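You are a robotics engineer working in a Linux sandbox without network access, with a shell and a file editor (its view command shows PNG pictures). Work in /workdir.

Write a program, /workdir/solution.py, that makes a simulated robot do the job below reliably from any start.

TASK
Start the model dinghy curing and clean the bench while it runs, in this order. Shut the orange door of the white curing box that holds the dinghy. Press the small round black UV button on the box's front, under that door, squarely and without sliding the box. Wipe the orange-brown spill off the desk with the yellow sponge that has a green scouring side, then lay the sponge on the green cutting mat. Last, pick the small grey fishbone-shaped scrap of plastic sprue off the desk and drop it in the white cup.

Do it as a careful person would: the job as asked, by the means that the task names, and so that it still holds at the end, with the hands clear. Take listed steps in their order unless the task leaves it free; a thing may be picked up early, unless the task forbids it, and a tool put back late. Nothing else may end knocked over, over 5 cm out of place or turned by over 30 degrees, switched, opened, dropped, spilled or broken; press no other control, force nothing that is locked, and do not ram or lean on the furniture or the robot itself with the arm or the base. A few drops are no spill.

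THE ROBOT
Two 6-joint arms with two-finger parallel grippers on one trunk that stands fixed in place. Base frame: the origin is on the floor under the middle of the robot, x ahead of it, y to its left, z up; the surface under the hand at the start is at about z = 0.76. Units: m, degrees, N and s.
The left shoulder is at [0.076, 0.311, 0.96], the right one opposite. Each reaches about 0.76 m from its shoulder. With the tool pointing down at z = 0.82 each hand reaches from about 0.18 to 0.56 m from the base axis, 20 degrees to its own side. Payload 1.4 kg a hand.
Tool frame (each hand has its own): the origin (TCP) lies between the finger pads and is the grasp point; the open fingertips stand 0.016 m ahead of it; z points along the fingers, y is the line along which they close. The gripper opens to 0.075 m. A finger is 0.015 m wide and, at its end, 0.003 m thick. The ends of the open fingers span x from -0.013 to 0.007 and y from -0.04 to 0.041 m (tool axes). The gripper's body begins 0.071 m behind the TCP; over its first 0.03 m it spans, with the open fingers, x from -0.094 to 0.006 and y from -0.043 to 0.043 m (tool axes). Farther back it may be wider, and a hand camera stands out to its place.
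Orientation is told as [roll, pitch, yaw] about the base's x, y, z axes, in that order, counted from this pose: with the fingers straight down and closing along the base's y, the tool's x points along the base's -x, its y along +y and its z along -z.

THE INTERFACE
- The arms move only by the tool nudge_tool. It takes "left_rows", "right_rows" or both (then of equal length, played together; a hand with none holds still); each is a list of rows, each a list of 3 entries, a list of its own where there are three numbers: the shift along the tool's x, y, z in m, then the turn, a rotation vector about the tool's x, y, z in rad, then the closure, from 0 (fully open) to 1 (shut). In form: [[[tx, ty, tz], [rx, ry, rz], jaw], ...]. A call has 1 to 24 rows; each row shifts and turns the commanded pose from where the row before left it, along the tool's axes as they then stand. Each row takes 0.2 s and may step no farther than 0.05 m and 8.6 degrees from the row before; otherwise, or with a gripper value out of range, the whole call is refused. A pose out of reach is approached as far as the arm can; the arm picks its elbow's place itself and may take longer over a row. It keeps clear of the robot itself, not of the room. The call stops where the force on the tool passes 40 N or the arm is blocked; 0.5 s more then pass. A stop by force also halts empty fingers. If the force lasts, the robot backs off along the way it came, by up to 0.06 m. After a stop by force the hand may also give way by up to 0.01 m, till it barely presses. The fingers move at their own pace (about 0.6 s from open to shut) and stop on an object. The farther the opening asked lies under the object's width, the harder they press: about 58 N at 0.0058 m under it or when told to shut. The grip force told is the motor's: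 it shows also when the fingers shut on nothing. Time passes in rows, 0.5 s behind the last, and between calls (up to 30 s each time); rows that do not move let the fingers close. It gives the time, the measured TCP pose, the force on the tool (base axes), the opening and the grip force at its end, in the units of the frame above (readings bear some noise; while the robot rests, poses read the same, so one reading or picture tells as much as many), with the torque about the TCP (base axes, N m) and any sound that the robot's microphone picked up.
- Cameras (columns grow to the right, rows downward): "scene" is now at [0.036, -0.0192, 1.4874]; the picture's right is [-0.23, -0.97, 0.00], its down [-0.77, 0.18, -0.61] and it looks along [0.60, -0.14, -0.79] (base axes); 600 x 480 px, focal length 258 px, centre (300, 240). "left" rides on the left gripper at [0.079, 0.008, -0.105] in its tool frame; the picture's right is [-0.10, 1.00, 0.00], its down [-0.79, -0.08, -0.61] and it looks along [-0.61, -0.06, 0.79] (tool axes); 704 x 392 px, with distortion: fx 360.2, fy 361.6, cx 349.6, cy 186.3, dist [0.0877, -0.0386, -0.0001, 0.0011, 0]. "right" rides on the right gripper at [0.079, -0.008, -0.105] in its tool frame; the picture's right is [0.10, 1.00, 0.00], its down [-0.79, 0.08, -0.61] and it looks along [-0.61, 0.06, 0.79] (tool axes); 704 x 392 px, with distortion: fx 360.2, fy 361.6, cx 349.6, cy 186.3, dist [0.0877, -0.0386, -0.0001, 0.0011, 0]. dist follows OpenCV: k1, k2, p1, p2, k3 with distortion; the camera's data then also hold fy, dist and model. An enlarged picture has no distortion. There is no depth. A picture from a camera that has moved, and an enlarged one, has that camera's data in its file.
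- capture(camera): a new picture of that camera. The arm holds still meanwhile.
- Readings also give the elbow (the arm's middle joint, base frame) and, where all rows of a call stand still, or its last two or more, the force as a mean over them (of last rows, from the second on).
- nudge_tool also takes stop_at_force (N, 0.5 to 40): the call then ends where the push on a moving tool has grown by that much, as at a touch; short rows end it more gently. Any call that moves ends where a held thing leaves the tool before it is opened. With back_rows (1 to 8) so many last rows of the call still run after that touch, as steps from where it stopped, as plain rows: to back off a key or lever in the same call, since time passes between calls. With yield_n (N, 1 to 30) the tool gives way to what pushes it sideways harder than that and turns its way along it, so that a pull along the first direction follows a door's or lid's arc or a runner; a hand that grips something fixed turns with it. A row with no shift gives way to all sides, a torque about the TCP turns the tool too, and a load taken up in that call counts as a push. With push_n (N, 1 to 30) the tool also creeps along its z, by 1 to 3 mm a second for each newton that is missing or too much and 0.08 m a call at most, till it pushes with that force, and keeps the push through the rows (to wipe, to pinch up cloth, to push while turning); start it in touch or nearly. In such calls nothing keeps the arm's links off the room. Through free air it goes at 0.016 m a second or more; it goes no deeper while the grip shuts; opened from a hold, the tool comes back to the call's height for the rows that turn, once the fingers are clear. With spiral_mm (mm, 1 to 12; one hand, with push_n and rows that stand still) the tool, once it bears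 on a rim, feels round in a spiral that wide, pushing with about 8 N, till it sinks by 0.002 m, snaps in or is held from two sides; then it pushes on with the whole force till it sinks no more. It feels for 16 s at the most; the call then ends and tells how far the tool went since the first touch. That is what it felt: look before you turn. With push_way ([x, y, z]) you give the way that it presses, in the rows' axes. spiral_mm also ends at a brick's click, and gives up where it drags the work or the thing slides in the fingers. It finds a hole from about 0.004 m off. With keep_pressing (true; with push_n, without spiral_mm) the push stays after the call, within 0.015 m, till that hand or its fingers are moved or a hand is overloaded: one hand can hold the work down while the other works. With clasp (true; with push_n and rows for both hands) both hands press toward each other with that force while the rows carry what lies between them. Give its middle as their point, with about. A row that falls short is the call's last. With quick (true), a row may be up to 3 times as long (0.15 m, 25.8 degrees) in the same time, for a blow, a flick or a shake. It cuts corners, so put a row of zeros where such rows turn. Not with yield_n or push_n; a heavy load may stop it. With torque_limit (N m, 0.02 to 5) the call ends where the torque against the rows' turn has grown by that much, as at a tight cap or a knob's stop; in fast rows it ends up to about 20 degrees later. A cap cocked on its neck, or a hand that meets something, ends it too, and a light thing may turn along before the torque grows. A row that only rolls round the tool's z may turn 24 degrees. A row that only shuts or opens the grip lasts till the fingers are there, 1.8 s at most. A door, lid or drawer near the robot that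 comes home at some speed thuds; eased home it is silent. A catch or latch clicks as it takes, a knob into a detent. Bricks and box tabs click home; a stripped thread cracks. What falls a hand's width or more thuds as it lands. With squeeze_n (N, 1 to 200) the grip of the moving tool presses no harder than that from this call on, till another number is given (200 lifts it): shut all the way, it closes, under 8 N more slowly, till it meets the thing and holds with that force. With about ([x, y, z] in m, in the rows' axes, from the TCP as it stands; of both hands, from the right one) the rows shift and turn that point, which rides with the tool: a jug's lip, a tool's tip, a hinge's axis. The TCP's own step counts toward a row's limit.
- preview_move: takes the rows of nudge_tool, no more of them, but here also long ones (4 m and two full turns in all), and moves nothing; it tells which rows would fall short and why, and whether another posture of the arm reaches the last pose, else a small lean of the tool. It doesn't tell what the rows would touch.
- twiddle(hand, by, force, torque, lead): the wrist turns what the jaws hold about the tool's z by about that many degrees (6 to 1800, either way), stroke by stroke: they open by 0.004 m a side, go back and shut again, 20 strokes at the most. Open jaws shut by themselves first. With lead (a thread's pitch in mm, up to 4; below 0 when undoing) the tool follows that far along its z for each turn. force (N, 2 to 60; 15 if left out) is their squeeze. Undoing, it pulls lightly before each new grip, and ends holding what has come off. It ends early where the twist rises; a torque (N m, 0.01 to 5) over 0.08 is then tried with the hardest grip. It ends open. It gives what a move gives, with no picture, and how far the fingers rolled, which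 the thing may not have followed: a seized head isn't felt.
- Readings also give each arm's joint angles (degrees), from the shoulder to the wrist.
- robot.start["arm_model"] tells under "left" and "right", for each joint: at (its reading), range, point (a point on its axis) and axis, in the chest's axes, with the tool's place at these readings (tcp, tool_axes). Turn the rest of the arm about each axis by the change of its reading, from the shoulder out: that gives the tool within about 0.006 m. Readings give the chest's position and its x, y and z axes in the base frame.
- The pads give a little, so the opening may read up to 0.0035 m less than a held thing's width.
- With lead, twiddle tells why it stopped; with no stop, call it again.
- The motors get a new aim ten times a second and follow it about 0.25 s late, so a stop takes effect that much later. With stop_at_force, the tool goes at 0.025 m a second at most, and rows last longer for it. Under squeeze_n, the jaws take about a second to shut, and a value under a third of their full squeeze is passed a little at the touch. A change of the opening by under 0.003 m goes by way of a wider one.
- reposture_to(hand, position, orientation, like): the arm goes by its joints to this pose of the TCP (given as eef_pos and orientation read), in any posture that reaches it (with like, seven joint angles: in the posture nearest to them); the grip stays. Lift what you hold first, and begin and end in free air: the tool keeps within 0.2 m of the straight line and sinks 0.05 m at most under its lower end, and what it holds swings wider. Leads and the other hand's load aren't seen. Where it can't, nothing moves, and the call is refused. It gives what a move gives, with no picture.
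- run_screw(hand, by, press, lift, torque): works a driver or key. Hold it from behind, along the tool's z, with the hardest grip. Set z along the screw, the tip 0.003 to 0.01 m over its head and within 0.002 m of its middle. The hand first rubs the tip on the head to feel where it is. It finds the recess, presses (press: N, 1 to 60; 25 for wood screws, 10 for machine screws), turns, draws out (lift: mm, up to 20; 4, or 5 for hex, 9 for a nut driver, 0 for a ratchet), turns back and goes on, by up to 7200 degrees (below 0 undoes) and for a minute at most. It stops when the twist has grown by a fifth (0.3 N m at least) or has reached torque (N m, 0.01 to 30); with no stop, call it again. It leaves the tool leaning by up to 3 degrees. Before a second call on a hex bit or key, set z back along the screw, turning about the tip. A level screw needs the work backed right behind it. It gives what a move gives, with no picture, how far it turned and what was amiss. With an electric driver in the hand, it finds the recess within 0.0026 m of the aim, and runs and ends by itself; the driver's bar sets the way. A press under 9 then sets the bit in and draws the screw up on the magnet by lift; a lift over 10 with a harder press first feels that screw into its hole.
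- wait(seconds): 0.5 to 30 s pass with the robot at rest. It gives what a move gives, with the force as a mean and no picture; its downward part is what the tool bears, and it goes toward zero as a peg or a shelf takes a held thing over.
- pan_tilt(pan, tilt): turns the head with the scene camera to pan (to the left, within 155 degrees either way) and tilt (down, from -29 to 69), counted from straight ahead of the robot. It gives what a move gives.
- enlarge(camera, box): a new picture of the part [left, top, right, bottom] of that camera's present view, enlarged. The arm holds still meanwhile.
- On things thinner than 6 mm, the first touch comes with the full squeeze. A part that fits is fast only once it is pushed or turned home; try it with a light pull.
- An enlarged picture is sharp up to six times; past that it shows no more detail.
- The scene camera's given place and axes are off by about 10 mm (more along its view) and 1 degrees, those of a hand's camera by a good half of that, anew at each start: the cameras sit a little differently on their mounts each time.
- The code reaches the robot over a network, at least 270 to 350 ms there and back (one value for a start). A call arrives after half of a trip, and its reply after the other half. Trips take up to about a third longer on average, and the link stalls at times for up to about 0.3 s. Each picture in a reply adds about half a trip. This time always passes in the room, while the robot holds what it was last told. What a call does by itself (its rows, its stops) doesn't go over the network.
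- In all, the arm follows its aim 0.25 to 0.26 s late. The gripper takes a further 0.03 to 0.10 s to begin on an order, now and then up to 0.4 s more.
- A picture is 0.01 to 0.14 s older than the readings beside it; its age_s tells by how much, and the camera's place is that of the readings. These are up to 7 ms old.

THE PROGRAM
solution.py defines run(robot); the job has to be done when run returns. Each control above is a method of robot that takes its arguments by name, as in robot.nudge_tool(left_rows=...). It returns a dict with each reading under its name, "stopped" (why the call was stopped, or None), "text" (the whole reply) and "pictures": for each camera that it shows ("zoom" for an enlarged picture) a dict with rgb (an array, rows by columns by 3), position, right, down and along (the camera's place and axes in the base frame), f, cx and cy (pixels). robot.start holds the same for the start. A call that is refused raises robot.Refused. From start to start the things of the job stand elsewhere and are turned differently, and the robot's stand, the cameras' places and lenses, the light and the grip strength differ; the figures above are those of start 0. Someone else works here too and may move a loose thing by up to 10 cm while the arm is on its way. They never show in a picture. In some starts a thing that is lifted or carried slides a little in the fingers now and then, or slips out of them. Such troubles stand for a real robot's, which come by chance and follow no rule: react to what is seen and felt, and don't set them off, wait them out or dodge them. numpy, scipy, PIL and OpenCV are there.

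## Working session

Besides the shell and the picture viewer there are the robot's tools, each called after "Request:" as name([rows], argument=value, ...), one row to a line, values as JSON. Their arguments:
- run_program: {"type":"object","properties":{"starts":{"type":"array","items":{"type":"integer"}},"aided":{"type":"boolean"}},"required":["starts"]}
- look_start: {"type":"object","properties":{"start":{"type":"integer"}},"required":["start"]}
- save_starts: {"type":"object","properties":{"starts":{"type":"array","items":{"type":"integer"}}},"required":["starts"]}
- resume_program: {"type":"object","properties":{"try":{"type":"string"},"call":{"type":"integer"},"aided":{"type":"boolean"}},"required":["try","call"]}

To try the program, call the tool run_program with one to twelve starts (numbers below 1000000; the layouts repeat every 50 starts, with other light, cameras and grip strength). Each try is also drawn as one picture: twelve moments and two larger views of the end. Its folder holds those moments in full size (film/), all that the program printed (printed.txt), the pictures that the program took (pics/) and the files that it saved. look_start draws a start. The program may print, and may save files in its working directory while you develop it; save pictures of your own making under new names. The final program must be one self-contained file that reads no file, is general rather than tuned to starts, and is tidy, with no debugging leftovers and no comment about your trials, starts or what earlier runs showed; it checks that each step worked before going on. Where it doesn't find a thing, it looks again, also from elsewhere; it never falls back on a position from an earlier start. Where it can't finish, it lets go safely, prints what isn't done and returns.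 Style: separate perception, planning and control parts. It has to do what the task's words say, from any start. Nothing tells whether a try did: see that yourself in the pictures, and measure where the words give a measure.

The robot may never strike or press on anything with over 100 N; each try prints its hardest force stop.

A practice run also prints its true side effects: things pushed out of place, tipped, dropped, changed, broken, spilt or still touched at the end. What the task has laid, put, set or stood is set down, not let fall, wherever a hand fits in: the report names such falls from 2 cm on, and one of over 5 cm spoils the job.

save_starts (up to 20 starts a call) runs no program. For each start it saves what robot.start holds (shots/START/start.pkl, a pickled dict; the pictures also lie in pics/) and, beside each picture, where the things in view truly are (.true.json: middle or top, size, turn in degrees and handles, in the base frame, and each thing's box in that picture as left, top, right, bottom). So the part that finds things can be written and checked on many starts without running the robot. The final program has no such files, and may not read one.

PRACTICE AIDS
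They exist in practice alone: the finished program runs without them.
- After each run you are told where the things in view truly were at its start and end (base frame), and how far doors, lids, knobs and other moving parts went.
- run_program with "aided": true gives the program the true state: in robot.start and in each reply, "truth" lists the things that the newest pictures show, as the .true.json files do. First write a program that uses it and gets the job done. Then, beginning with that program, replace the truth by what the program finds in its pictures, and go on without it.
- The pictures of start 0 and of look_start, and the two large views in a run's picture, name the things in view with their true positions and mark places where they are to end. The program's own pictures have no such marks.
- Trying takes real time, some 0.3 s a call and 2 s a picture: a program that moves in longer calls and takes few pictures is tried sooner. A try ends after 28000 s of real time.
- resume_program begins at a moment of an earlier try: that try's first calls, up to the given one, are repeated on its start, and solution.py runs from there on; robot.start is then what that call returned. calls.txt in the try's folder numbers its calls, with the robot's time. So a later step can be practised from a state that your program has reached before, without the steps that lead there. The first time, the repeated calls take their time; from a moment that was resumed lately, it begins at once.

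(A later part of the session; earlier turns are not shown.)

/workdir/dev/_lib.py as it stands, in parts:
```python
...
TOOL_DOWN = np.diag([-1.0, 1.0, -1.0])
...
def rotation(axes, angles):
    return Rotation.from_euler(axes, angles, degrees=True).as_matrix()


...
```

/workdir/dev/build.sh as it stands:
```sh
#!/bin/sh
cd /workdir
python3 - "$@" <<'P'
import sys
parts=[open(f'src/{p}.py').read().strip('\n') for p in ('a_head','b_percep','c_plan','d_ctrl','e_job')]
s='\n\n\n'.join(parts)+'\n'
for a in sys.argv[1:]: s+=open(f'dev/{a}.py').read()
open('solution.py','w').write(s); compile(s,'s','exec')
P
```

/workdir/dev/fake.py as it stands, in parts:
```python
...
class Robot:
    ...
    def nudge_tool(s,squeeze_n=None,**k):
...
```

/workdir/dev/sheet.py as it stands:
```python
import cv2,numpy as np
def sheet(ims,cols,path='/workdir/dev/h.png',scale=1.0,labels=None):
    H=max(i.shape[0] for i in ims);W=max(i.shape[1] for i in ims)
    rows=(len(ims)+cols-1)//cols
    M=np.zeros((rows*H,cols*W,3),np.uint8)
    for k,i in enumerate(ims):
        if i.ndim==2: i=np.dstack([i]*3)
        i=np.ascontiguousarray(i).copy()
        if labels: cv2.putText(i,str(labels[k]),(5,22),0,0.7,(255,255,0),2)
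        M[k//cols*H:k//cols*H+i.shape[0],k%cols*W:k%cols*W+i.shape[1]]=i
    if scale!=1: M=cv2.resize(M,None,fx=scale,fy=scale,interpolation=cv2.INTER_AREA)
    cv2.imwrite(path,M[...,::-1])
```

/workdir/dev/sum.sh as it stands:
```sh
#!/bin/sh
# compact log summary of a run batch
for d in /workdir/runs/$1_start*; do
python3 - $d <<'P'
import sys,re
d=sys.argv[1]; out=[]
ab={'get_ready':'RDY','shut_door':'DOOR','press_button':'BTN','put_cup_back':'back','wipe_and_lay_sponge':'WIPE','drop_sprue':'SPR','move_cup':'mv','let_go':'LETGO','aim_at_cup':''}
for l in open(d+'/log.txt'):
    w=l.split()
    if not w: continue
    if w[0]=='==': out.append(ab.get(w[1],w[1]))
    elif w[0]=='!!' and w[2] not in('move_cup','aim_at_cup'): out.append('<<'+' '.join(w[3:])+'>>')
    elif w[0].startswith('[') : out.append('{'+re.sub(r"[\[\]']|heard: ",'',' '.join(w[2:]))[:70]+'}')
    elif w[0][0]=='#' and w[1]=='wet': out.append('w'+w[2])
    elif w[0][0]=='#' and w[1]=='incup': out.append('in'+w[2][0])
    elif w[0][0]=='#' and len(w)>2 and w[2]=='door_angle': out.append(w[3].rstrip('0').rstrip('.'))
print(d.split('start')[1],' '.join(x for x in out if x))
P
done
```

Request:
run_program(starts=[87,106,112,113,114,116,117,118,119,120,122,123])

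```text
start 87: the program ran to its end; ended at 209 s after 114 calls; force stops 0; side effects: none; picture: runs/024_start87/film.png
truly, at the start (base frame, m): curing box door middle [0.566, 0.204, 0.881], turned to 50.0 degrees (shut 0.0, open 110.0); sponge middle [0.359, 0.029, 0.776]; scrap sprue middle [0.382, 0.218, 0.762], turned -156.0 degrees; mixing cup middle [0.6, -0.07, 0.79], turned 34.0 degrees; work mat middle [0.45, -0.23, 0.761], turned -90.0 degrees
truly, at the end (base frame, m): curing box door middle [0.646, 0.166, 0.881], turned to 0.0 degrees (shut 0.0, open 110.0); curing box start button middle [0.648, 0.105, 0.787], slid to -0.0 (shut 0.0, open 0.002); sponge middle [0.449, -0.224, 0.779]; work mat top [0.45, -0.23, 0.763], turned -90.0 degrees; scrap sprue middle [0.59, -0.066, 0.793], turned -66.0 degrees; mixing cup middle [0.6, -0.07, 0.79], turned 34.0 degrees; work mat middle [0.45, -0.23, 0.761], turned -90.0 degrees; spare rudder middle [0.4, -0.83, 0.762], turned -90.0 degrees
truly, parts that move: curing box door turns from 0 (shut) to 110 (open) degrees: 50 at the start, -0 to 50 on the way, 0 at the end; curing box start button slides from 0 (shut) to 2 (open) mm: -0 at the start, -0 to 1.5 on the way, -0 at the end; parts scale tare button slides from 0 (shut) to 2 (open) mm: -0 at the start, -0 to -0 on the way, -0 at the end; charger start button slides from 0 (shut) to 2 (open) mm: -0 at the start, -0 to -0 on the way, -0 at the end
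All done.

start 106: the program ran to its end; ended at 390 s after 198 calls; force stops 0; side effects: none; picture: runs/024_start106/film.png
truly, at the start (base frame, m): curing box door middle [0.566, 0.204, 0.881], turned to 50.0 degrees (shut 0.0, open 110.0); curing box start button middle [0.648, 0.105, 0.787], slid to -0.0 (shut 0.0, open 0.002); sponge middle [0.425, -0.016, 0.776]; work mat top [0.45, -0.23, 0.763], turned -90.0 degrees; scrap sprue middle [0.326, 0.258, 0.762], turned -132.0 degrees; mixing cup middle [0.602, 0.041, 0.79], turned 104.0 degrees; work mat middle [0.45, -0.23, 0.761], turned -90.0 degrees
truly, at the end (base frame, m): curing box door middle [0.646, 0.166, 0.881], turned to 0.0 degrees (shut 0.0, open 110.0); curing box start button middle [0.648, 0.105, 0.787], slid to -0.0 (shut 0.0, open 0.002); sponge middle [0.405, -0.154, 0.779]; work mat top [0.45, -0.23, 0.763], turned -90.0 degrees; scrap sprue middle [0.603, 0.043, 0.788], turned -19.0 degrees; mixing cup middle [0.605, 0.04, 0.79], turned 105.0 degrees; spare rudder middle [0.4, -0.83, 0.762], turned -90.0 degrees
truly, parts that move: curing box door turns from 0 (shut) to 110 (open) degrees: 50 at the start, 0 to 50 on the way, 0 at the end; curing box start button slides from 0 (shut) to 2 (open) mm: -0 at the start, -0 to 1.5 on the way, -0 at the end; parts scale tare button slides from 0 (shut) to 2 (open) mm: -0 at the start, -0 to -0 on the way, -0 at the end; charger start button slides from 0 (shut) to 2 (open) mm: -0 at the start, -0 to -0 on the way, -0 at the end
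Trouble: the sprue is not where it was
Trouble: not found: sprue
Not done: drop the sprue in the cup

start 112: the program ran to its end; ended at 228 s after 121 calls; force stops 0; side effects: none; picture: runs/024_start112/film.png
truly, at the start (base frame, m): curing box door middle [0.516, 0.204, 0.881], turned to 50.0 degrees (shut 0.0, open 110.0); sponge middle [0.316, -0.017, 0.776]; scrap sprue middle [0.425, 0.202, 0.762], turned -11.0 degrees; mixing cup middle [0.577, -0.092, 0.79], turned -87.0 degrees; work mat middle [0.4, -0.23, 0.761], turned -90.0 degrees
truly, at the end (base frame, m): curing box door middle [0.596, 0.166, 0.881], turned to 0.0 degrees (shut 0.0, open 110.0); curing box start button middle [0.598, 0.105, 0.787], slid to -0.0 (shut 0.0, open 0.002); sponge middle [0.367, -0.151, 0.779]; work mat top [0.4, -0.23, 0.763], turned -90.0 degrees; scrap sprue middle [0.58, -0.094, 0.787], turned -50.0 degrees; mixing cup middle [0.578, -0.093, 0.79], turned -86.0 degrees; spare rudder middle [0.35, -0.83, 0.762], turned -90.0 degrees; work mat middle [0.4, -0.23, 0.761], turned -90.0 degrees
truly, parts that move: curing box door turns from 0 (shut) to 110 (open) degrees: 50 at the start, -0 to 50 on the way, 0 at the end; curing box start button slides from 0 (shut) to 2 (open) mm: -0 at the start, -0 to 1.5 on the way, -0 at the end; parts scale tare button slides from 0 (shut) to 2 (open) mm: -0 at the start, -0 to -0 on the way, -0 at the end; charger start button slides from 0 (shut) to 2 (open) mm: -0 at the start, -0 to -0 on the way, -0 at the end
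All done.

start 113: the program ran to its end; ended at 309 s after 150 calls; force stops 0; side effects: none; picture: runs/024_start113/film.png
truly, at the start (base frame, m): curing box door middle [0.566, 0.254, 0.881], turned to 50.0 degrees (shut 0.0, open 110.0); curing box start button middle [0.648, 0.155, 0.787], slid to -0.0 (shut 0.0, open 0.002); sponge middle [0.367, 0.036, 0.776]; work mat top [0.45, -0.18, 0.763], turned -90.0 degrees; scrap sprue middle [0.492, 0.293, 0.762], turned -112.0 degrees; mixing cup middle [0.47, 0.015, 0.79], turned -49.0 degrees; work mat middle [0.45, -0.18, 0.761], turned -90.0 degrees
truly, at the end (base frame, m): curing box door middle [0.646, 0.216, 0.881], turned to 0.0 degrees (shut 0.0, open 110.0); sponge middle [0.415, -0.106, 0.779]; work mat top [0.45, -0.18, 0.763], turned -90.0 degrees; scrap sprue middle [0.476, 0.017, 0.788], turned -161.0 degrees; mixing cup middle [0.474, 0.016, 0.79], turned -48.0 degrees; spare rudder middle [0.4, -0.78, 0.762], turned -90.0 degrees
truly, parts that move: curing box door turns from 0 (shut) to 110 (open) degrees: 50 at the start, -0 to 50 on the way, 0 at the end; curing box start button slides from 0 (shut) to 2 (open) mm: -0 at the start, -0 to 1.2 on the way, -0 at the end; parts scale tare button slides from 0 (shut) to 2 (open) mm: -0 at the start, -0 to -0 on the way, -0 at the end; charger start button slides from 0 (shut) to 2 (open) mm: -0 at the start, -0 to -0 on the way, -0 at the end
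All done.

start 114: the program ran to its end; ended at 235 s after 124 calls; force stops 0; side effects: none; picture: runs/024_start114/film.png
truly, at the start (base frame, m): curing box door middle [0.566, 0.204, 0.881], turned to 50.0 degrees (shut 0.0, open 110.0); curing box start button middle [0.648, 0.105, 0.787], slid to -0.0 (shut 0.0, open 0.002); sponge middle [0.482, 0.039, 0.776]; work mat top [0.45, -0.23, 0.763], turned -90.0 degrees; scrap sprue middle [0.418, 0.261, 0.762], turned -44.0 degrees; mixing cup middle [0.604, -0.101, 0.79], turned 108.0 degrees; work mat middle [0.45, -0.23, 0.761], turned -90.0 degrees
truly, at the end (base frame, m): curing box door middle [0.646, 0.166, 0.881], turned to 0.0 degrees (shut 0.0, open 110.0); curing box start button middle [0.648, 0.105, 0.787], slid to -0.0 (shut 0.0, open 0.002); sponge middle [0.413, -0.154, 0.779]; work mat top [0.45, -0.23, 0.763], turned -90.0 degrees; scrap sprue middle [0.605, -0.1, 0.788], turned 96.0 degrees; mixing cup middle [0.605, -0.102, 0.79], turned 108.0 degrees; work mat middle [0.45, -0.23, 0.761], turned -90.0 degrees; spare rudder middle [0.4, -0.83, 0.762], turned -90.0 degrees
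truly, parts that move: curing box door turns from 0 (shut) to 110 (open) degrees: 50 at the start, -0 to 50 on the way, 0 at the end; curing box start button slides from 0 (shut) to 2 (open) mm: -0 at the start, -0 to 1.5 on the way, -0 at the end; parts scale tare button slides from 0 (shut) to 2 (open) mm: -0 at the start, -0 to -0 on the way, -0 at the end; charger start button slides from 0 (shut) to 2 (open) mm: -0 at the start, -0 to -0 on the way, -0 at the end
All done.

start 116: the program ran to its end; ended at 217 s after 122 calls; force stops 0; side effects: none; picture: runs/024_start116/film.png
truly, at the start (base frame, m): curing box door middle [0.566, 0.154, 0.881], turned to 50.0 degrees (shut 0.0, open 110.0); sponge middle [0.429, -0.08, 0.776]; work mat top [0.45, -0.28, 0.763], turned -90.0 degrees; scrap sprue middle [0.451, 0.088, 0.762], turned 99.0 degrees; mixing cup middle [0.603, -0.09, 0.79], turned 7.0 degrees; work mat middle [0.45, -0.28, 0.761], turned -90.0 degrees
truly, at the end (base frame, m): curing box door middle [0.646, 0.116, 0.881], turned to 0.0 degrees (shut 0.0, open 110.0); curing box start button middle [0.648, 0.055, 0.787], slid to -0.0 (shut 0.0, open 0.002); sponge middle [0.452, -0.277, 0.779]; work mat top [0.45, -0.28, 0.763], turned -90.0 degrees; scrap sprue middle [0.613, -0.088, 0.792], turned 178.0 degrees; mixing cup middle [0.603, -0.09, 0.79], turned 7.0 degrees; work mat middle [0.45, -0.28, 0.761], turned -90.0 degrees
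truly, parts that move: curing box door turns from 0 (shut) to 110 (open) degrees: 50 at the start, -0 to 50 on the way, 0 at the end; curing box start button slides from 0 (shut) to 2 (open) mm: -0 at the start, -0 to 1.5 on the way, -0 at the end; parts scale tare button slides from 0 (shut) to 2 (open) mm: -0 at the start, -0 to -0 on the way, -0 at the end; charger start button slides from 0 (shut) to 2 (open) mm: -0 at the start, -0 to -0 on the way, -0 at the end
All done.

start 117: the program ran to its end; ended at 275 s after 148 calls; force stops 0; side effects: sponge was dropped, not set down; picture: runs/024_start117/film.png
truly, at the start (base frame, m): curing box door middle [0.516, 0.254, 0.881], turned to 50.0 degrees (shut 0.0, open 110.0); curing box start button middle [0.598, 0.155, 0.787], slid to -0.0 (shut 0.0, open 0.002); sponge middle [0.254, 0.049, 0.776]; work mat top [0.4, -0.18, 0.763], turned -90.0 degrees; scrap sprue middle [0.234, 0.274, 0.762], turned -22.0 degrees; mixing cup middle [0.564, -0.035, 0.79], turned -103.0 degrees; work mat middle [0.4, -0.18, 0.761], turned -90.0 degrees
truly, at the end (base frame, m): curing box door middle [0.596, 0.216, 0.881], turned to -0.0 degrees (shut 0.0, open 110.0); curing box start button middle [0.598, 0.155, 0.787], slid to -0.0 (shut 0.0, open 0.002); sponge middle [0.569, 0.295, 0.792]; work mat top [0.4, -0.18, 0.763], turned -90.0 degrees; scrap sprue middle [0.567, -0.034, 0.788], turned 4.0 degrees; mixing cup middle [0.565, -0.035, 0.79], turned -103.0 degrees; spare rudder middle [0.35, -0.78, 0.762], turned -90.0 degrees
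truly, parts that move: curing box door turns from 0 (shut) to 110 (open) degrees: 50 at the start, 0 to 50 on the way, -0 at the end; curing box start button slides from 0 (shut) to 2 (open) mm: -0 at the start, -0 to 1.5 on the way, -0 at the end; parts scale tare button slides from 0 (shut) to 2 (open) mm: -0 at the start, -0 to -0 on the way, -0 at the end; charger start button slides from 0 (shut) to 2 (open) mm: -0 at the start, -0 to -0 on the way, -0 at the end
Trouble: not found: sponge
Not done: wipe the spill and lay the sponge on the mat

start 118: the program ran to its end; ended at 295 s after 152 calls; force stops 0; side effects: none; picture: runs/024_start118/film.png
truly, at the start (base frame, m): curing box door middle [0.566, 0.254, 0.881], turned to 50.0 degrees (shut 0.0, open 110.0); curing box start button middle [0.648, 0.155, 0.787], slid to -0.0 (shut 0.0, open 0.002); sponge middle [0.402, 0.044, 0.776]; work mat top [0.45, -0.18, 0.763], turned -90.0 degrees; scrap sprue middle [0.353, 0.308, 0.762], turned 2.0 degrees; mixing cup middle [0.569, 0.1, 0.79], turned -65.0 degrees; work mat middle [0.45, -0.18, 0.761], turned -90.0 degrees; resin dinghy middle [0.74, 0.22, 0.823], turned -90.0 degrees
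truly, at the end (base frame, m): curing box door middle [0.646, 0.216, 0.881], turned to 0.0 degrees (shut 0.0, open 110.0); curing box start button middle [0.648, 0.155, 0.787], slid to -0.0 (shut 0.0, open 0.002); sponge middle [0.41, -0.102, 0.779]; work mat top [0.45, -0.18, 0.763], turned -90.0 degrees; scrap sprue middle [0.576, 0.096, 0.788], turned -63.0 degrees; mixing cup middle [0.574, 0.097, 0.79], turned -63.0 degrees; spare rudder middle [0.4, -0.78, 0.762], turned -90.0 degrees
truly, parts that move: curing box door turns from 0 (shut) to 110 (open) degrees: 50 at the start, -0 to 50 on the way, 0 at the end; curing box start button slides from 0 (shut) to 2 (open) mm: -0 at the start, -0 to 1.5 on the way, -0 at the end; parts scale tare button slides from 0 (shut) to 2 (open) mm: -0 at the start, -0 to -0 on the way, -0 at the end; charger start button slides from 0 (shut) to 2 (open) mm: -0 at the start, -0 to -0 on the way, -0 at the end
All done.

start 119: the program ran to its end; ended at 291 s after 152 calls; force stops 0; side effects: none; picture: runs/024_start119/film.png
truly, at the start (base frame, m): curing box door middle [0.566, 0.204, 0.881], turned to 50.0 degrees (shut 0.0, open 110.0); sponge middle [0.415, -0.03, 0.776]; work mat top [0.45, -0.23, 0.763], turned -90.0 degrees; scrap sprue middle [0.506, 0.217, 0.762], turned -153.0 degrees; mixing cup middle [0.462, 0.096, 0.79], turned 18.0 degrees; work mat middle [0.45, -0.23, 0.761], turned -90.0 degrees
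truly, at the end (base frame, m): curing box door middle [0.646, 0.166, 0.881], turned to 0.0 degrees (shut 0.0, open 110.0); curing box start button middle [0.648, 0.105, 0.787], slid to -0.0 (shut 0.0, open 0.002); sponge middle [0.406, -0.155, 0.779]; work mat top [0.45, -0.23, 0.763], turned -90.0 degrees; scrap sprue middle [0.461, 0.092, 0.788], turned 11.0 degrees; mixing cup middle [0.463, 0.092, 0.79], turned 16.0 degrees; spare rudder middle [0.4, -0.83, 0.762], turned -90.0 degrees; work mat middle [0.45, -0.23, 0.761], turned -90.0 degrees
truly, parts that move: curing box door turns from 0 (shut) to 110 (open) degrees: 50 at the start, 0 to 50 on the way, 0 at the end; curing box start button slides from 0 (shut) to 2 (open) mm: -0 at the start, -0 to 1.5 on the way, -0 at the end; parts scale tare button slides from 0 (shut) to 2 (open) mm: -0 at the start, -0 to -0 on the way, -0 at the end; charger start button slides from 0 (shut) to 2 (open) mm: -0 at the start, -0 to -0 on the way, -0 at the end
All done.

start 120: the program ran to its end; ended at 300 s after 153 calls; force stops 0; side effects: none; picture: runs/024_start120/film.png
truly, at the start (base frame, m): curing box door middle [0.566, 0.204, 0.881], turned to 50.0 degrees (shut 0.0, open 110.0); curing box start button middle [0.648, 0.105, 0.787], slid to -0.0 (shut 0.0, open 0.002); sponge middle [0.374, -0.019, 0.776]; work mat top [0.45, -0.23, 0.763], turned -90.0 degrees; scrap sprue middle [0.32, 0.266, 0.762], turned -177.0 degrees; mixing cup middle [0.58, 0.004, 0.79], turned 0.0 degrees; work mat middle [0.45, -0.23, 0.761], turned -90.0 degrees
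truly, at the end (base frame, m): curing box door middle [0.646, 0.166, 0.881], turned to 0.0 degrees (shut 0.0, open 110.0); curing box start button middle [0.648, 0.105, 0.787], slid to -0.0 (shut 0.0, open 0.002); sponge middle [0.409, -0.153, 0.779]; work mat top [0.45, -0.23, 0.763], turned -90.0 degrees; scrap sprue middle [0.588, 0.006, 0.788], turned -148.0 degrees; mixing cup middle [0.586, 0.004, 0.79], turned 1.0 degrees; spare rudder middle [0.4, -0.83, 0.762], turned -90.0 degrees
truly, parts that move: curing box door turns from 0 (shut) to 110 (open) degrees: 50 at the start, -0 to 50 on the way, 0 at the end; curing box start button slides from 0 (shut) to 2 (open) mm: -0 at the start, -0 to 1.5 on the way, -0 at the end; parts scale tare button slides from 0 (shut) to 2 (open) mm: -0 at the start, -0 to -0 on the way, -0 at the end; charger start button slides from 0 (shut) to 2 (open) mm: -0 at the start, -0 to -0 on the way, -0 at the end
All done.

start 122: the program ran to its end; ended at 228 s after 121 calls; force stops 0; side effects: none; picture: runs/024_start122/film.png
truly, at the start (base frame, m): curing box door middle [0.516, 0.204, 0.881], turned to 50.0 degrees (shut 0.0, open 110.0); sponge middle [0.242, -0.036, 0.776]; work mat top [0.4, -0.23, 0.763], turned -90.0 degrees; scrap sprue middle [0.265, 0.238, 0.762], turned -145.0 degrees; mixing cup middle [0.573, -0.035, 0.79], turned 68.0 degrees; work mat middle [0.4, -0.23, 0.761], turned -90.0 degrees
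truly, at the end (base frame, m): curing box door middle [0.596, 0.166, 0.881], turned to 0.0 degrees (shut 0.0, open 110.0); curing box start button middle [0.598, 0.105, 0.787], slid to -0.0 (shut 0.0, open 0.002); sponge middle [0.404, -0.157, 0.779]; work mat top [0.4, -0.23, 0.763], turned -90.0 degrees; scrap sprue middle [0.576, -0.037, 0.792], turned -162.0 degrees; mixing cup middle [0.574, -0.035, 0.79], turned 68.0 degrees; work mat middle [0.4, -0.23, 0.761], turned -90.0 degrees; spare rudder middle [0.35, -0.83, 0.762], turned -90.0 degrees
truly, parts that move: curing box door turns from 0 (shut) to 110 (open) degrees: 50 at the start, -0 to 50 on the way, 0 at the end; curing box start button slides from 0 (shut) to 2 (open) mm: -0 at the start, -0 to 1.5 on the way, -0 at the end; parts scale tare button slides from 0 (shut) to 2 (open) mm: -0 at the start, -0 to -0 on the way, -0 at the end; charger start button slides from 0 (shut) to 2 (open) mm: -0 at the start, -0 to -0 on the way, -0 at the end
All done.

start 123: the program ran to its end; ended at 220 s after 115 calls; force stops 0; side effects: none; picture: runs/024_start123/film.png
truly, at the start (base frame, m): curing box door middle [0.566, 0.254, 0.881], turned to 50.0 degrees (shut 0.0, open 110.0); curing box start button middle [0.648, 0.155, 0.787], slid to -0.0 (shut 0.0, open 0.002); sponge middle [0.3, 0.039, 0.776]; work mat top [0.45, -0.18, 0.763], turned -90.0 degrees; scrap sprue middle [0.494, 0.297, 0.762], turned 136.0 degrees; mixing cup middle [0.62, 0.024, 0.79], turned -63.0 degrees; work mat middle [0.45, -0.18, 0.761], turned -90.0 degrees
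truly, at the end (base frame, m): curing box door middle [0.646, 0.216, 0.881], turned to 0.0 degrees (shut 0.0, open 110.0); curing box start button middle [0.648, 0.155, 0.787], slid to -0.0 (shut 0.0, open 0.002); sponge middle [0.415, -0.097, 0.779]; work mat top [0.45, -0.18, 0.763], turned -90.0 degrees; scrap sprue middle [0.623, 0.022, 0.788], turned 125.0 degrees; mixing cup middle [0.621, 0.023, 0.79], turned -62.0 degrees; spare rudder middle [0.4, -0.78, 0.762], turned -90.0 degrees
truly, parts that move: curing box door turns from 0 (shut) to 110 (open) degrees: 50 at the start, -0 to 50 on the way, 0 at the end; curing box start button slides from 0 (shut) to 2 (open) mm: -0 at the start, -0 to 1.4 on the way, -0 at the end; parts scale tare button slides from 0 (shut) to 2 (open) mm: -0 at the start, -0 to -0 on the way, -0 at the end; charger start button slides from 0 (shut) to 2 (open) mm: -0 at the start, -0 to -0 on the way, -0 at the end
All done.
```

```bash
cd /workdir; dev/sum.sh 024 | cut -c1-300; grep -n "wipe_and" -A42 runs/024_start117/log.txt | head -60 | cut -c1-170
```

```text
106 RDY 49.75 w551 DOOR 49.75 mv DOOR 49.75 5.75 3.75 0.75 0.75 DOOR 0.25 BTN {click} BTN back mv back WIPE w0 WIPE w0 SPR <<the sprue is not where it was>> LETGO SPR SPR inF inF <<not found: sprue>> LETGO back LETGO
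112 RDY 49.75 w586 DOOR 49.75 12 2 0.75 0.75 DOOR 0.5 BTN {click} BTN back WIPE w0 WIPE w0 SPR SPR inT back LETGO
113 RDY 50 w590 DOOR 50 mv DOOR 50 7.25 3.5 0.75 0.75 DOOR 0.75 BTN {click} BTN back mv back WIPE w2 WIPE w3 SPR SPR inT back LETGO
114 RDY 50 w549 DOOR 50 10.25 3.25 0.75 0.75 DOOR 1 BTN {click} BTN back WIPE w0 WIPE w0 SPR SPR inT back LETGO
116 RDY 50 w542 DOOR 50 8.5 2.75 0.5 0.75 DOOR 0.75 BTN {click} BTN back WIPE w0 WIPE w0 SPR SPR inT back LETGO
117 RDY 50 w589 DOOR 50 10.75 2.75 0.75 0.75 DOOR 0.5 BTN {click} BTN back WIPE w0 WIPE {thud} <<not found: sponge>> LETGO SPR SPR inT back LETGO
118 RDY 50 w588 DOOR 50 mv DOOR 50 9.5 3.75 0.75 0.75 DOOR 1 BTN {click} BTN back mv back WIPE w0 WIPE w0 SPR SPR inT back LETGO
119 RDY 49.75 w544 DOOR 49.75 mv DOOR 49.75 8 3.5 0.75 0.75 DOOR 0.25 BTN {click} BTN back mv back WIPE w0 WIPE w0 SPR SPR inF inT back LETGO
120 RDY 49.75 w550 DOOR 49.75 mv DOOR 49.75 8.25 3.5 0.5 0.25 DOOR 0.75 BTN {click} BTN back mv back WIPE w0 WIPE w0 SPR SPR inT back LETGO
122 RDY 50 w547 DOOR 50 10.75 3 0.75 0.75 DOOR 0.75 BTN {click} BTN back WIPE w0 WIPE w0 SPR SPR inT back LETGO
123 RDY 50 w590 DOOR 50 11.75 2.5 {thud} 0.75 0.75 DOOR 0.75 BTN {click} BTN back WIPE w0 WIPE w0 SPR SPR inT back LETGO
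87 RDY 50.25 w591 DOOR 50.25 7.25 4 0.5 0.5 DOOR 0.25 BTN {click} BTN back WIPE w0 WIPE w0 SPR SPR inT back LETGO
67:== wipe_and_lay_sponge t103 call 62
68- #23 t103 cup [566.8 -33.2 760. ] 0 0.87
69- #24 t103 sponge [255.9  50.9 760. ] -49 0.88
70- #25 t103 sprue [236.4 275.9 760. ] -22 0.10
71-   64 ope l t106.8 pos [ 212.8  525.1 1013.5] err [ 0.8 -0.4 -0.7] F [0.9, 0.1, 0.4] gap 0.0752 0.0
72-   65 fol l t111.2 pos [248.9  60.6 858.7] err [ 3.  -1.6  2.7] F [-0.5, 2.2, 1.7] gap 0.0752 0.2
73- #26 t111 cup [567.2 -33.4 760. ] 0 0.85
74- #27 t111 sponge* [254.5  53.3 763.7] -49 0.95
75-   68 fol l t113.8 pos [253.1  54.3 832.9] err [ 1.2 -2.1  3.2] F [-0.7, 1.2, 1.6] gap 0.0752 0.1
76- #28 t114 sponge* [254.4  53.1 763.4] -49 0.92
77-   70 fol l t116.4 pos [255.8  50.7 794.6] err [ 1.3 -2.4  5.2] F [0.7, -0.2, 1.0] gap 0.0752 0.0
78-   71 set l t117.4 pos [255.2  52.4 790.6] err [ 0.7 -0.8  1.3] F [-0.1, 0.3, 1.9] gap 0.0752 0.0
79-   72 gri l t122.4 pos [253.7  54.3 789. ] err [-0.7  1.2 -0.3] F [0.6, -0.5, 1.6] gap 0.0373 10.2
80-   73 fol l t126.9 pos [248.2 182.2 810.1] err [-0.2 -2.2 -0.9] F [1.0, -2.4, -1.3] gap 0.0343 8.6
81- #29 t127 cup [567.2 -33.4 760. ] 0 0.91
82-   76 fol l t136.9 pos [328.8 194.8 787.1] err [-7.9 -7.1  6.1] F [-5.7, -0.8, 4.1] gap 0.0344 10.5
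83-   77 fol l t141.4 pos [365.3 228.4 812. ] err [-1.4 -3.5  1. ] F [-2.4, 1.1, 1.4] gap 0.034 8.8
84- #30 wet 0
85-   80 fol l t150.5 pos [363.6 -97.9 819.1] err [ 3.1 -0.4  5.1] F [3.7, -4.1, 0.5] gap 0.034 9.4
86-   81 fol l t152.5 pos [364.9 -99.7 799.5] err [ 4.4 -2.2 10.5] F [0.8, 0.7, 2.5] gap 0.034 9.7
87-   82 ope l t153.9 pos [364.4 -99.4 796.6] err [ 3.9 -1.9  7.6] F [-0.1, -0.6, 1.5] gap 0.0751 0.0
88-   83 fol l t156.1 pos [361.2 -94.4 860.7] err [ 0.5  3.1 -8.3] F [3.8, -3.5, -2.4] gap 0.0751 0.0
89:== wipe_and_lay_sponge t156 call 83
90-  [84 t161.4]  ['heard: thud']
91-   84 fol l t161.4 pos [ 212.3  526.8 1015.5] err [0.3 1.3 1.3] F [3.1, 1.6, 2.7] gap 0.0751 0.1
92- #31 t161 cup [567.  -33.2 760. ] 0 0.86
93- #32 t161 sponge None 0.14
94- #33 t161 sprue [236.4 275.9 760. ] -22 0.10
95- #34 t161 sponge None 0.03
96- #35 t161 sponge None 0.14
97- #36 t167 sponge None 0.10
98- #37 t172 sponge None 0.16
99-   98 fol l t175.7 pos [ 278.7  261.3 1012.1] err [ 2.7 -1.1  0.6] F [2.8, -0.1, 1.5] gap 0.0751 0.1
100-   100 fol l t179.5 pos [ 212.3  523.1 1014.6] err [ 0.3 -2.3  0.4] F [0.3, -1.7, 0.8] gap 0.0751 0.1
101- #38 t180 sponge None 0.08
102-   101 fol l t183.3 pos [ 199.1  214.8 1013.5] err [ 3.7 -1.8  2. ] F [3.4, -2.5, 3.2] gap 0.0751 0.0
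103-   103 fol l t187.6 pos [ 210.6  521.8 1012.8] err [-1.4 -3.7 -1.4] F [-2.1, -3.9, -3.3] gap 0.0751 0.1
104- #39 t188 sponge None 0.07
105-   104 fol l t192.1 pos [ 311.5   27.6 1013. ] err [ 1.3 -0.5  1.6] F [1.0, -0.5, 1.0] gap 0.0751 0.0
106-   106 fol l t196.9 pos [ 212.3  524.2 1014.7] err [ 0.3 -1.3  0.5] F [2.8, 1.8, 1.6] gap 0.0751 0.0
107- #40 t197 sponge None 0.04
108-   107 fol r t201.4 pos [332.3  31.5 986.8] err [-1.  -2.4  3. ] F [0.7, 0.3, 0.6] gap 0.0747 0.0
109-   109 fol r t206.3 pos [ 217.9 -526.3 1013.9] err [ 2.3 -2.7 -2.4] F [3.5, -2.5, 2.1] gap 0.0747 0.0
110- #41 t206 sponge None 0.18
111-   110 fol r t210.8 pos [ 242.9  -68.4 1013. ] err [-1.5 -1.9  1.6] F [0.0, 0.3, 0.0] gap 0.0747 0.0
112-   112 fol r t215.7 pos [ 215.  -525.2 1015.3] err [-0.5 -1.6 -1.1] F [0.8, -0.6, 1.2] gap 0.0747 0.1
113- #42 t216 sponge None 0.18
114-   113 fol r t219.4 pos [ 260.8 -216.5 1010.9] err [ 1.2 -0.5 -0.5] F [3.5, 1.4, 3.0] gap 0.0747 0.2
115-   115 fol r t223.5 pos [ 211.9 -521.7 1015. ] err [-3.6  1.9 -1.4] F [-2.4, 5.6, -4.0] gap 0.0747 0.0
116- #43 t224 sponge None 0.05
117:!! Trouble wipe_and_lay_sponge not found: sponge
118-== let_go t224 call 115
119-== drop_sprue t224 call 115
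120- #44 t224 cup [567.  -33.2 760. ] 0 0.86
121- #45 t224 sponge None 0.15
122- #46 t224 sprue [236.2 275.9 760. ] -22 0.10
123- #47 t224 sponge None 0.03
124- #48 t224 sponge None 0.15
125-   119 ope l t228.6 pos [ 211.9  523.9 1014.9] err [-0.1 -1.6  0.7] F [0.2, -0.2, 0.1] gap 0.045 0.1
126-   120 fol l t231.8 pos [256.4 267.3 849.2] err [ 3.3 -2.   1.9] F [1.8, 0.6, 1.8] gap 0.045 0.0
```

View /workdir/runs/024_start117/film.png

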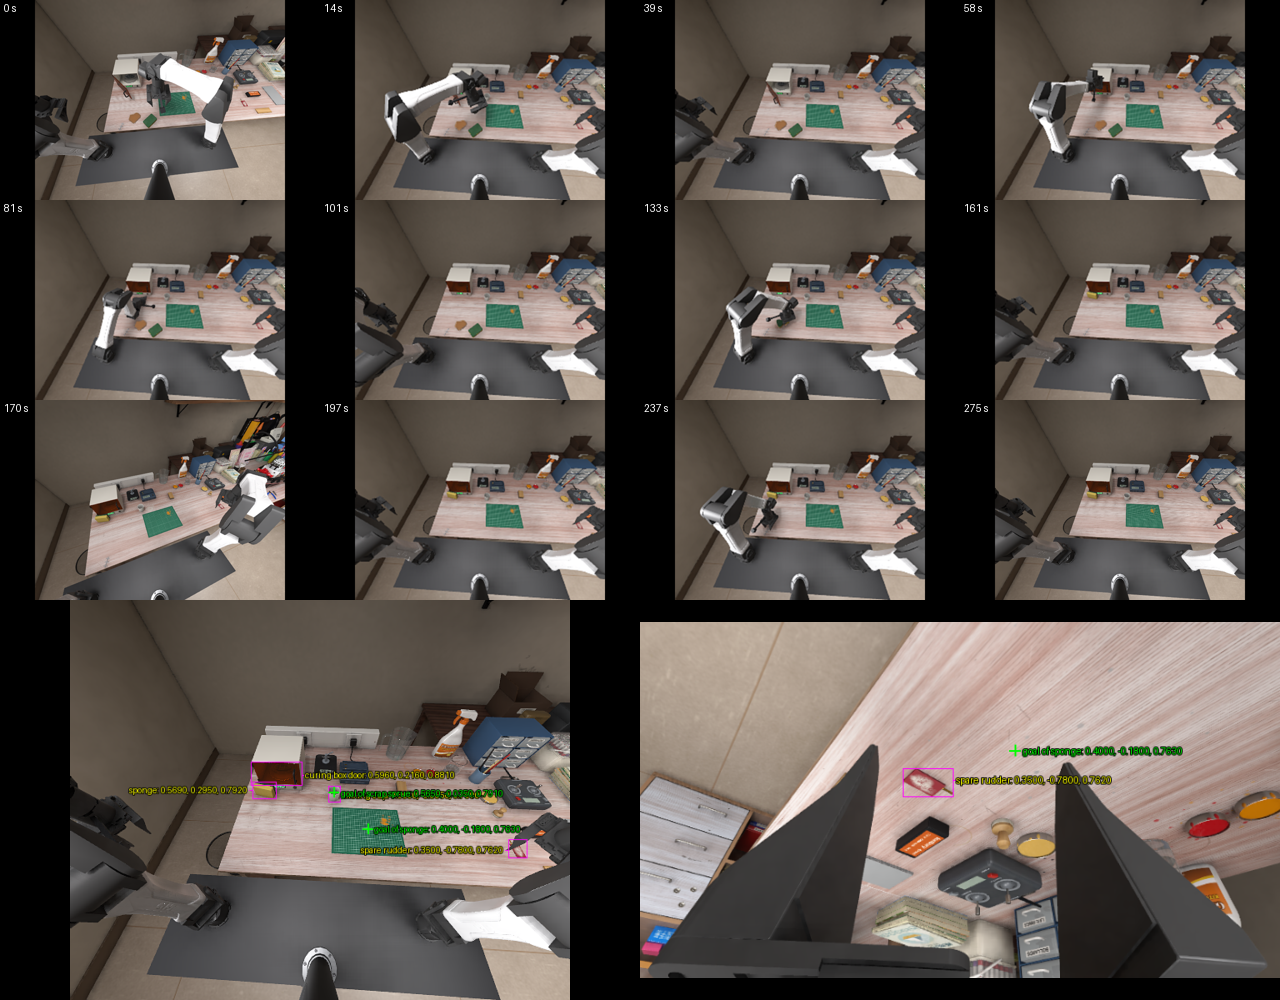

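```bash
cd /workdir; sed -n 78,86p runs/024_start117/calls.txt | cut -c1-200; for d in runs/02[034]_start*; do echo -n "${d##*start}:"; awk '/== wipe_and/{w=1} /== drop_sprue/{w=0} w&&/ gri /{printf "%s ",$(NF-1); g=1; next} g&&/ fol /{p=$(NF-1); l=$0} g&&/ ope /{printf "%s ",p; match(l,/err \[[^]]*\]/); printf "%s;", substr(l,RSTART,RLENGTH); g=0}' $d/log.txt; echo; done | paste - - | cut -c1-150; ls dev/*.py | tr '\n' ' '; cat dev/e10.py | head -40
```

```text
78 141.7 s enlarge
79 147.7 s nudge_tool
80 150.5 s nudge_tool
81 152.5 s nudge_tool
82 153.9 s nudge_tool
83 156.1 s nudge_tool
84 161.4 s nudge_tool
85 161.6 s enlarge
86 162.7 s enlarge
71:0.0328 0.0308 err [-0.  -2.8  9.5];	75:0.0337 0.0313 err [ 0.5 -1.6 10.6];
76:0.0378 0.0337 err [1.6 0.6 5.9];	77:0.0388 0.0337 err [ 3.  -2.   7.1];
78:0.039 0.0347 err [ 4.3 -1.1 10. ];	79:0.0333 0.0308 err [ 3.4  0.5 10.3];
80:0.0404 0.0346 err [ 3.1 -1.3  9.9];	81:0.0299 0.0272 err [ 1.  -0.4  9.8];
82:	83:0.0338 0.031 err [ 0.2 -1.4 11.6];
84:0.0337 0.0304 err [ 0.9 -2.9  6.9];	85:0.0328 0.03 err [ 3.  -1.1  9.6];
100:0.0279 0.0265 err [2.2 0.  9.5];	102:0.0295 0.0272 err [ 1.2 -1.4 10.3];
104:0.0333 0.0296 err [ 2.4  0.1 10.9];	106:0.0319 0.0291 err [1.9 3.3 8.1];
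107:0.0345 0.0302 err [ 3.5 -0.   8.4];	109:0.0298 0.0252 err [1.6 0.5 6.9];
111:0.0341 0.0326 err [ 2.6 -1.7  9.6];	82:0.0294 0.0266 err [ 3.  -2.9 11.5];
86:0.0326 0.0298 err [ 2.7 -2.2 10.1];	87:0.0313 0.0286 err [3.8 0.3 5.7];
88:0.0331 0.0292 err [ 2.1 -0.5  9.5];	89:0.0382 0.0337 err [1.6 0.6 9.2];
106:0.0309 0.0296 err [ 2.8 -1.1  7.5];	112:0.032 0.0292 err [ 1.8 -2.5 10.2];
113:0.0334 0.0305 err [ 3.7 -4.3  7.4];	114:0.0324 0.0299 err [ 2.4 -1.  10.6];
116:0.0349 0.031 err [2.8 0.9 6.2];	117:0.0373 0.034 err [ 4.4 -2.2 10.5];
118:0.0329 0.031 err [ 1.8 -0.5  8.4];	119:0.0318 0.0292 err [ 2.  -1.8 10.1];
120:0.0307 0.0286 err [ 2.4 -0.8  8. ];	122:0.0332 0.0303 err [ 1.4 -3.   9.7];
123:0.0408 0.0364 err [ 3.5 -0.2  8.1];	87:0.0332 0.0295 err [2.  1.5 6. ];
dev/_lib.py dev/a2.py dev/a3.py dev/a4.py dev/a5.py dev/a6.py dev/a7.py dev/base0.py dev/base1.py dev/collect.py dev/data.py dev/e10.py dev/e2.py dev/e3.py dev/e4.py dev/e5.py dev/e6.py dev/e7.py dev/e8.py dev/e9.py dev/f2.py dev/f3.py dev/fake.py dev/full.py dev/harness.py dev/k1.py dev/kin0.py dev/lay.py dev/matfit.py dev/p1.py dev/p10.py dev/p11.py dev/p12.py dev/p13.py dev/p2.py dev/p3.py dev/p4.py dev/p5.py dev/p6.py dev/p7.py dev/p8.py dev/p9.py dev/q1.py dev/q2.py dev/q3.py dev/q4.py dev/q5.py dev/q6.py dev/q7.py dev/r1.py dev/r10.py dev/r11.py dev/r12.py dev/r2.py dev/r3.py dev/r4.py dev/r5.py dev/r6.py dev/r7.py dev/r8.py dev/r9.py dev/sheet.py dev/show.py dev/tab.py dev/tips.py dev/xlog.py 
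def run(robot):
    r=robot.start; ims=[]
    R=rotation("xyz", r["left_orientation"]) @ TOOL_DOWN
    print(r['left_eef_pos'],[l for l in r['text'].split('\n') if l.startswith('heard')])
    for k,d in enumerate([0,0,0.0005,0.0005,0.0005,0.0005,-0.003,-0.003]):
        if d: r=robot.nudge_tool(left_rows=[[(R.T@[d,0,0]).tolist(),[0,0,0],1.0]])
        c=robot.capture(camera='left'); T={t['name']:t for t in c['truth']}
        b=T.get('curing box start button',{}); im=c['pictures']['left']['rgb'][30:130,500:600].mean((0,1))
        print(k,r['left_eef_pos'],r['left_force'],[l for l in r['text'].split('\n') if l.startswith('heard')],b.get('now'),'uv %.2f'%(im[2]/im[1]))
```

```bash
cd /workdir; cat > dev/e11.py <<'P'


def run(robot):
    r=robot.start
    R=rotation("xyz", r["left_orientation"]) @ TOOL_DOWN
    def snap(tag):
        c=robot.capture(camera='left'); T={t['name']:t for t in c['truth']}; s=T.get('sponge',{})
        print(tag,c['left_eef_pos'],c['left_orientation'],c['left_finger_gap'],{k:s[k] for k in s if k not in('box','name','size')})
        cv2.imwrite('m_%s.png'%tag,c['pictures']['left']['rgb'][...,::-1])
    snap('0')
    robot.nudge_tool(left_rows=[[[0,0,0],[0,0,0],0.0]]*2); snap('1')
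    for k in (2,3):
        robot.nudge_tool(left_rows=[[(np.array([0,0,-.01])+R.T@[0,0,.0033]).tolist(),[0,0,0],0.0]]*3); snap(str(k))
P
dev/build.sh e11
```

```text
(no output)
```

Request:
resume_program(try="024_start117", call=81, aided=true)

```text
start 117: the program crashed; ended at 153 s after 1 calls; force stops 0; side effects: sponge is still touched; picture: runs/025_start117/film.png
truly, at the start (base frame, m): curing box door middle [0.516, 0.254, 0.881], turned to 50.0 degrees (shut 0.0, open 110.0); curing box start button middle [0.598, 0.155, 0.787], slid to -0.0 (shut 0.0, open 0.002); sponge middle [0.254, 0.049, 0.776]; work mat top [0.4, -0.18, 0.763], turned -90.0 degrees; scrap sprue middle [0.234, 0.274, 0.762], turned -22.0 degrees; mixing cup middle [0.564, -0.035, 0.79], turned -103.0 degrees; work mat middle [0.4, -0.18, 0.761], turned -90.0 degrees
truly, at the end (base frame, m): curing box door middle [0.596, 0.216, 0.881], turned to 0.0 degrees (shut 0.0, open 110.0); sponge middle [0.363, -0.102, 0.782]; work mat top [0.4, -0.18, 0.763], turned -90.0 degrees; scrap sprue middle [0.234, 0.274, 0.762], turned -22.0 degrees; mixing cup middle [0.564, -0.035, 0.79], turned -103.0 degrees; work mat middle [0.4, -0.18, 0.761], turned -90.0 degrees; battery charger middle [0.72, -0.14, 0.783], turned -90.0 degrees; sanding block middle [0.63, -0.37, 0.773], turned -5.0 degrees; spare rudder middle [0.35, -0.78, 0.762], turned -90.0 degrees; parts scale middle [0.78, 0.01, 0.769], turned -90.0 degrees; resin crane middle [0.798, 0.001, 0.813], turned -90.0 degrees
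truly, parts that move: curing box door turns from 0 (shut) to 110 (open) degrees: 50 at the start, 0 to 50 on the way, 0 at the end; curing box start button slides from 0 (shut) to 2 (open) mm: -0 at the start, -0 to 1.5 on the way, -0 at the end; parts scale tare button slides from 0 (shut) to 2 (open) mm: -0 at the start, -0 to -0 on the way, -0 at the end
Traceback (most recent call last):
  File "solution.py", line 1762, in run
    snap('0')
    ~~~~^^^^^
  File "solution.py", line 1760, in snap
    print(tag,c['left_eef_pos'],c['left_orientation'],c['left_finger_gap'],{k:s[k] for k in s if k not in('box','name','size')})
              ~^^^^^^^^^^^^^^^^
KeyError: 'left_eef_pos'
```

```bash
cd /workdir; python3 - <<'P'
s=open('dev/e11.py').read()
s=s.replace("c['left_eef_pos'],c['left_orientation'],c['left_finger_gap']","r['left_eef_pos'],r['left_orientation'],r['left_finger_gap']").replace("    robot.nudge_tool","    r=robot.nudge_tool")
open('dev/e11.py','w').write(s)
P
dev/build.sh e11
```

```text
(no output)
```

Request:
resume_program(try="024_start117", call=81, aided=true)

```text
start 117: the program ran to its end; ended at 159 s after 7 calls; force stops 0; side effects: none; picture: runs/026_start117/film.png
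truly, at the start (base frame, m): curing box door middle [0.516, 0.254, 0.881], turned to 50.0 degrees (shut 0.0, open 110.0); curing box start button middle [0.598, 0.155, 0.787], slid to -0.0 (shut 0.0, open 0.002); sponge middle [0.254, 0.049, 0.776]; work mat top [0.4, -0.18, 0.763], turned -90.0 degrees; scrap sprue middle [0.234, 0.274, 0.762], turned -22.0 degrees; mixing cup middle [0.564, -0.035, 0.79], turned -103.0 degrees; work mat middle [0.4, -0.18, 0.761], turned -90.0 degrees
truly, at the end (base frame, m): curing box door middle [0.596, 0.216, 0.881], turned to 0.0 degrees (shut 0.0, open 110.0); curing box start button middle [0.598, 0.155, 0.787], slid to -0.0 (shut 0.0, open 0.002); sponge middle [0.379, -0.114, 0.779]; work mat top [0.4, -0.18, 0.763], turned -90.0 degrees; scrap sprue middle [0.234, 0.274, 0.762], turned -22.0 degrees; work mat middle [0.4, -0.18, 0.761], turned -90.0 degrees; battery charger middle [0.72, -0.14, 0.783], turned -90.0 degrees; spare rudder middle [0.35, -0.78, 0.762], turned -90.0 degrees; sanding block middle [0.63, -0.37, 0.773], turned -5.0 degrees; parts scale middle [0.78, 0.01, 0.769], turned -90.0 degrees
truly, parts that move: curing box door turns from 0 (shut) to 110 (open) degrees: 50 at the start, 0 to 50 on the way, 0 at the end; curing box start button slides from 0 (shut) to 2 (open) mm: -0 at the start, -0 to -0 on the way, -0 at the end; parts scale tare button slides from 0 (shut) to 2 (open) mm: -0 at the start, -0 to -0 on the way, -0 at the end
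0 [0.3596, -0.1066, 0.801] [-0.8, 1.1, 56.6] 0.0342 {'centre': [0.363, -0.102, 0.782], 'corners': [[0.412, -0.081, 0.772], [0.356, -0.05, 0.772], [0.315, -0.124, 0.793], [0.371, -0.154, 0.772]], 'top_z': 0.802}
1 [0.3589, -0.1056, 0.7981] [-0.7, 1.1, 56.7] 0.0748 {'centre': [0.364, -0.101, 0.779], 'corners': [[0.412, -0.077, 0.78], [0.359, -0.047, 0.766], [0.316, -0.126, 0.766], [0.368, -0.155, 0.766]], 'top_z': 0.795}
2 [0.355, -0.1008, 0.8205] [1.3, 0.5, 56.7] 0.0748 {'centre': [0.364, -0.099, 0.783], 'corners': [[0.415, -0.08, 0.772], [0.363, -0.045, 0.791], [0.313, -0.119, 0.793], [0.365, -0.154, 0.775]], 'top_z': 0.802}
3 [0.3571, -0.1021, 0.8612] [1.3, 0.5, 56.7] 0.0748 {'centre': [0.379, -0.114, 0.779], 'corners': [[0.43, -0.097, 0.792], [0.382, -0.06, 0.792], [0.328, -0.132, 0.792], [0.376, -0.168, 0.78]], 'top_z': 0.795}
```

```bash
cd /workdir; python3 - <<'P'
import sys; sys.path.insert(0,'dev')
from sheet import *
sheet([cv2.imread('runs/026_start117/m_%d.png'%k)[...,::-1] for k in range(4)],2,labels=range(4),scale=.9)
P
```

```text
(no output)
```

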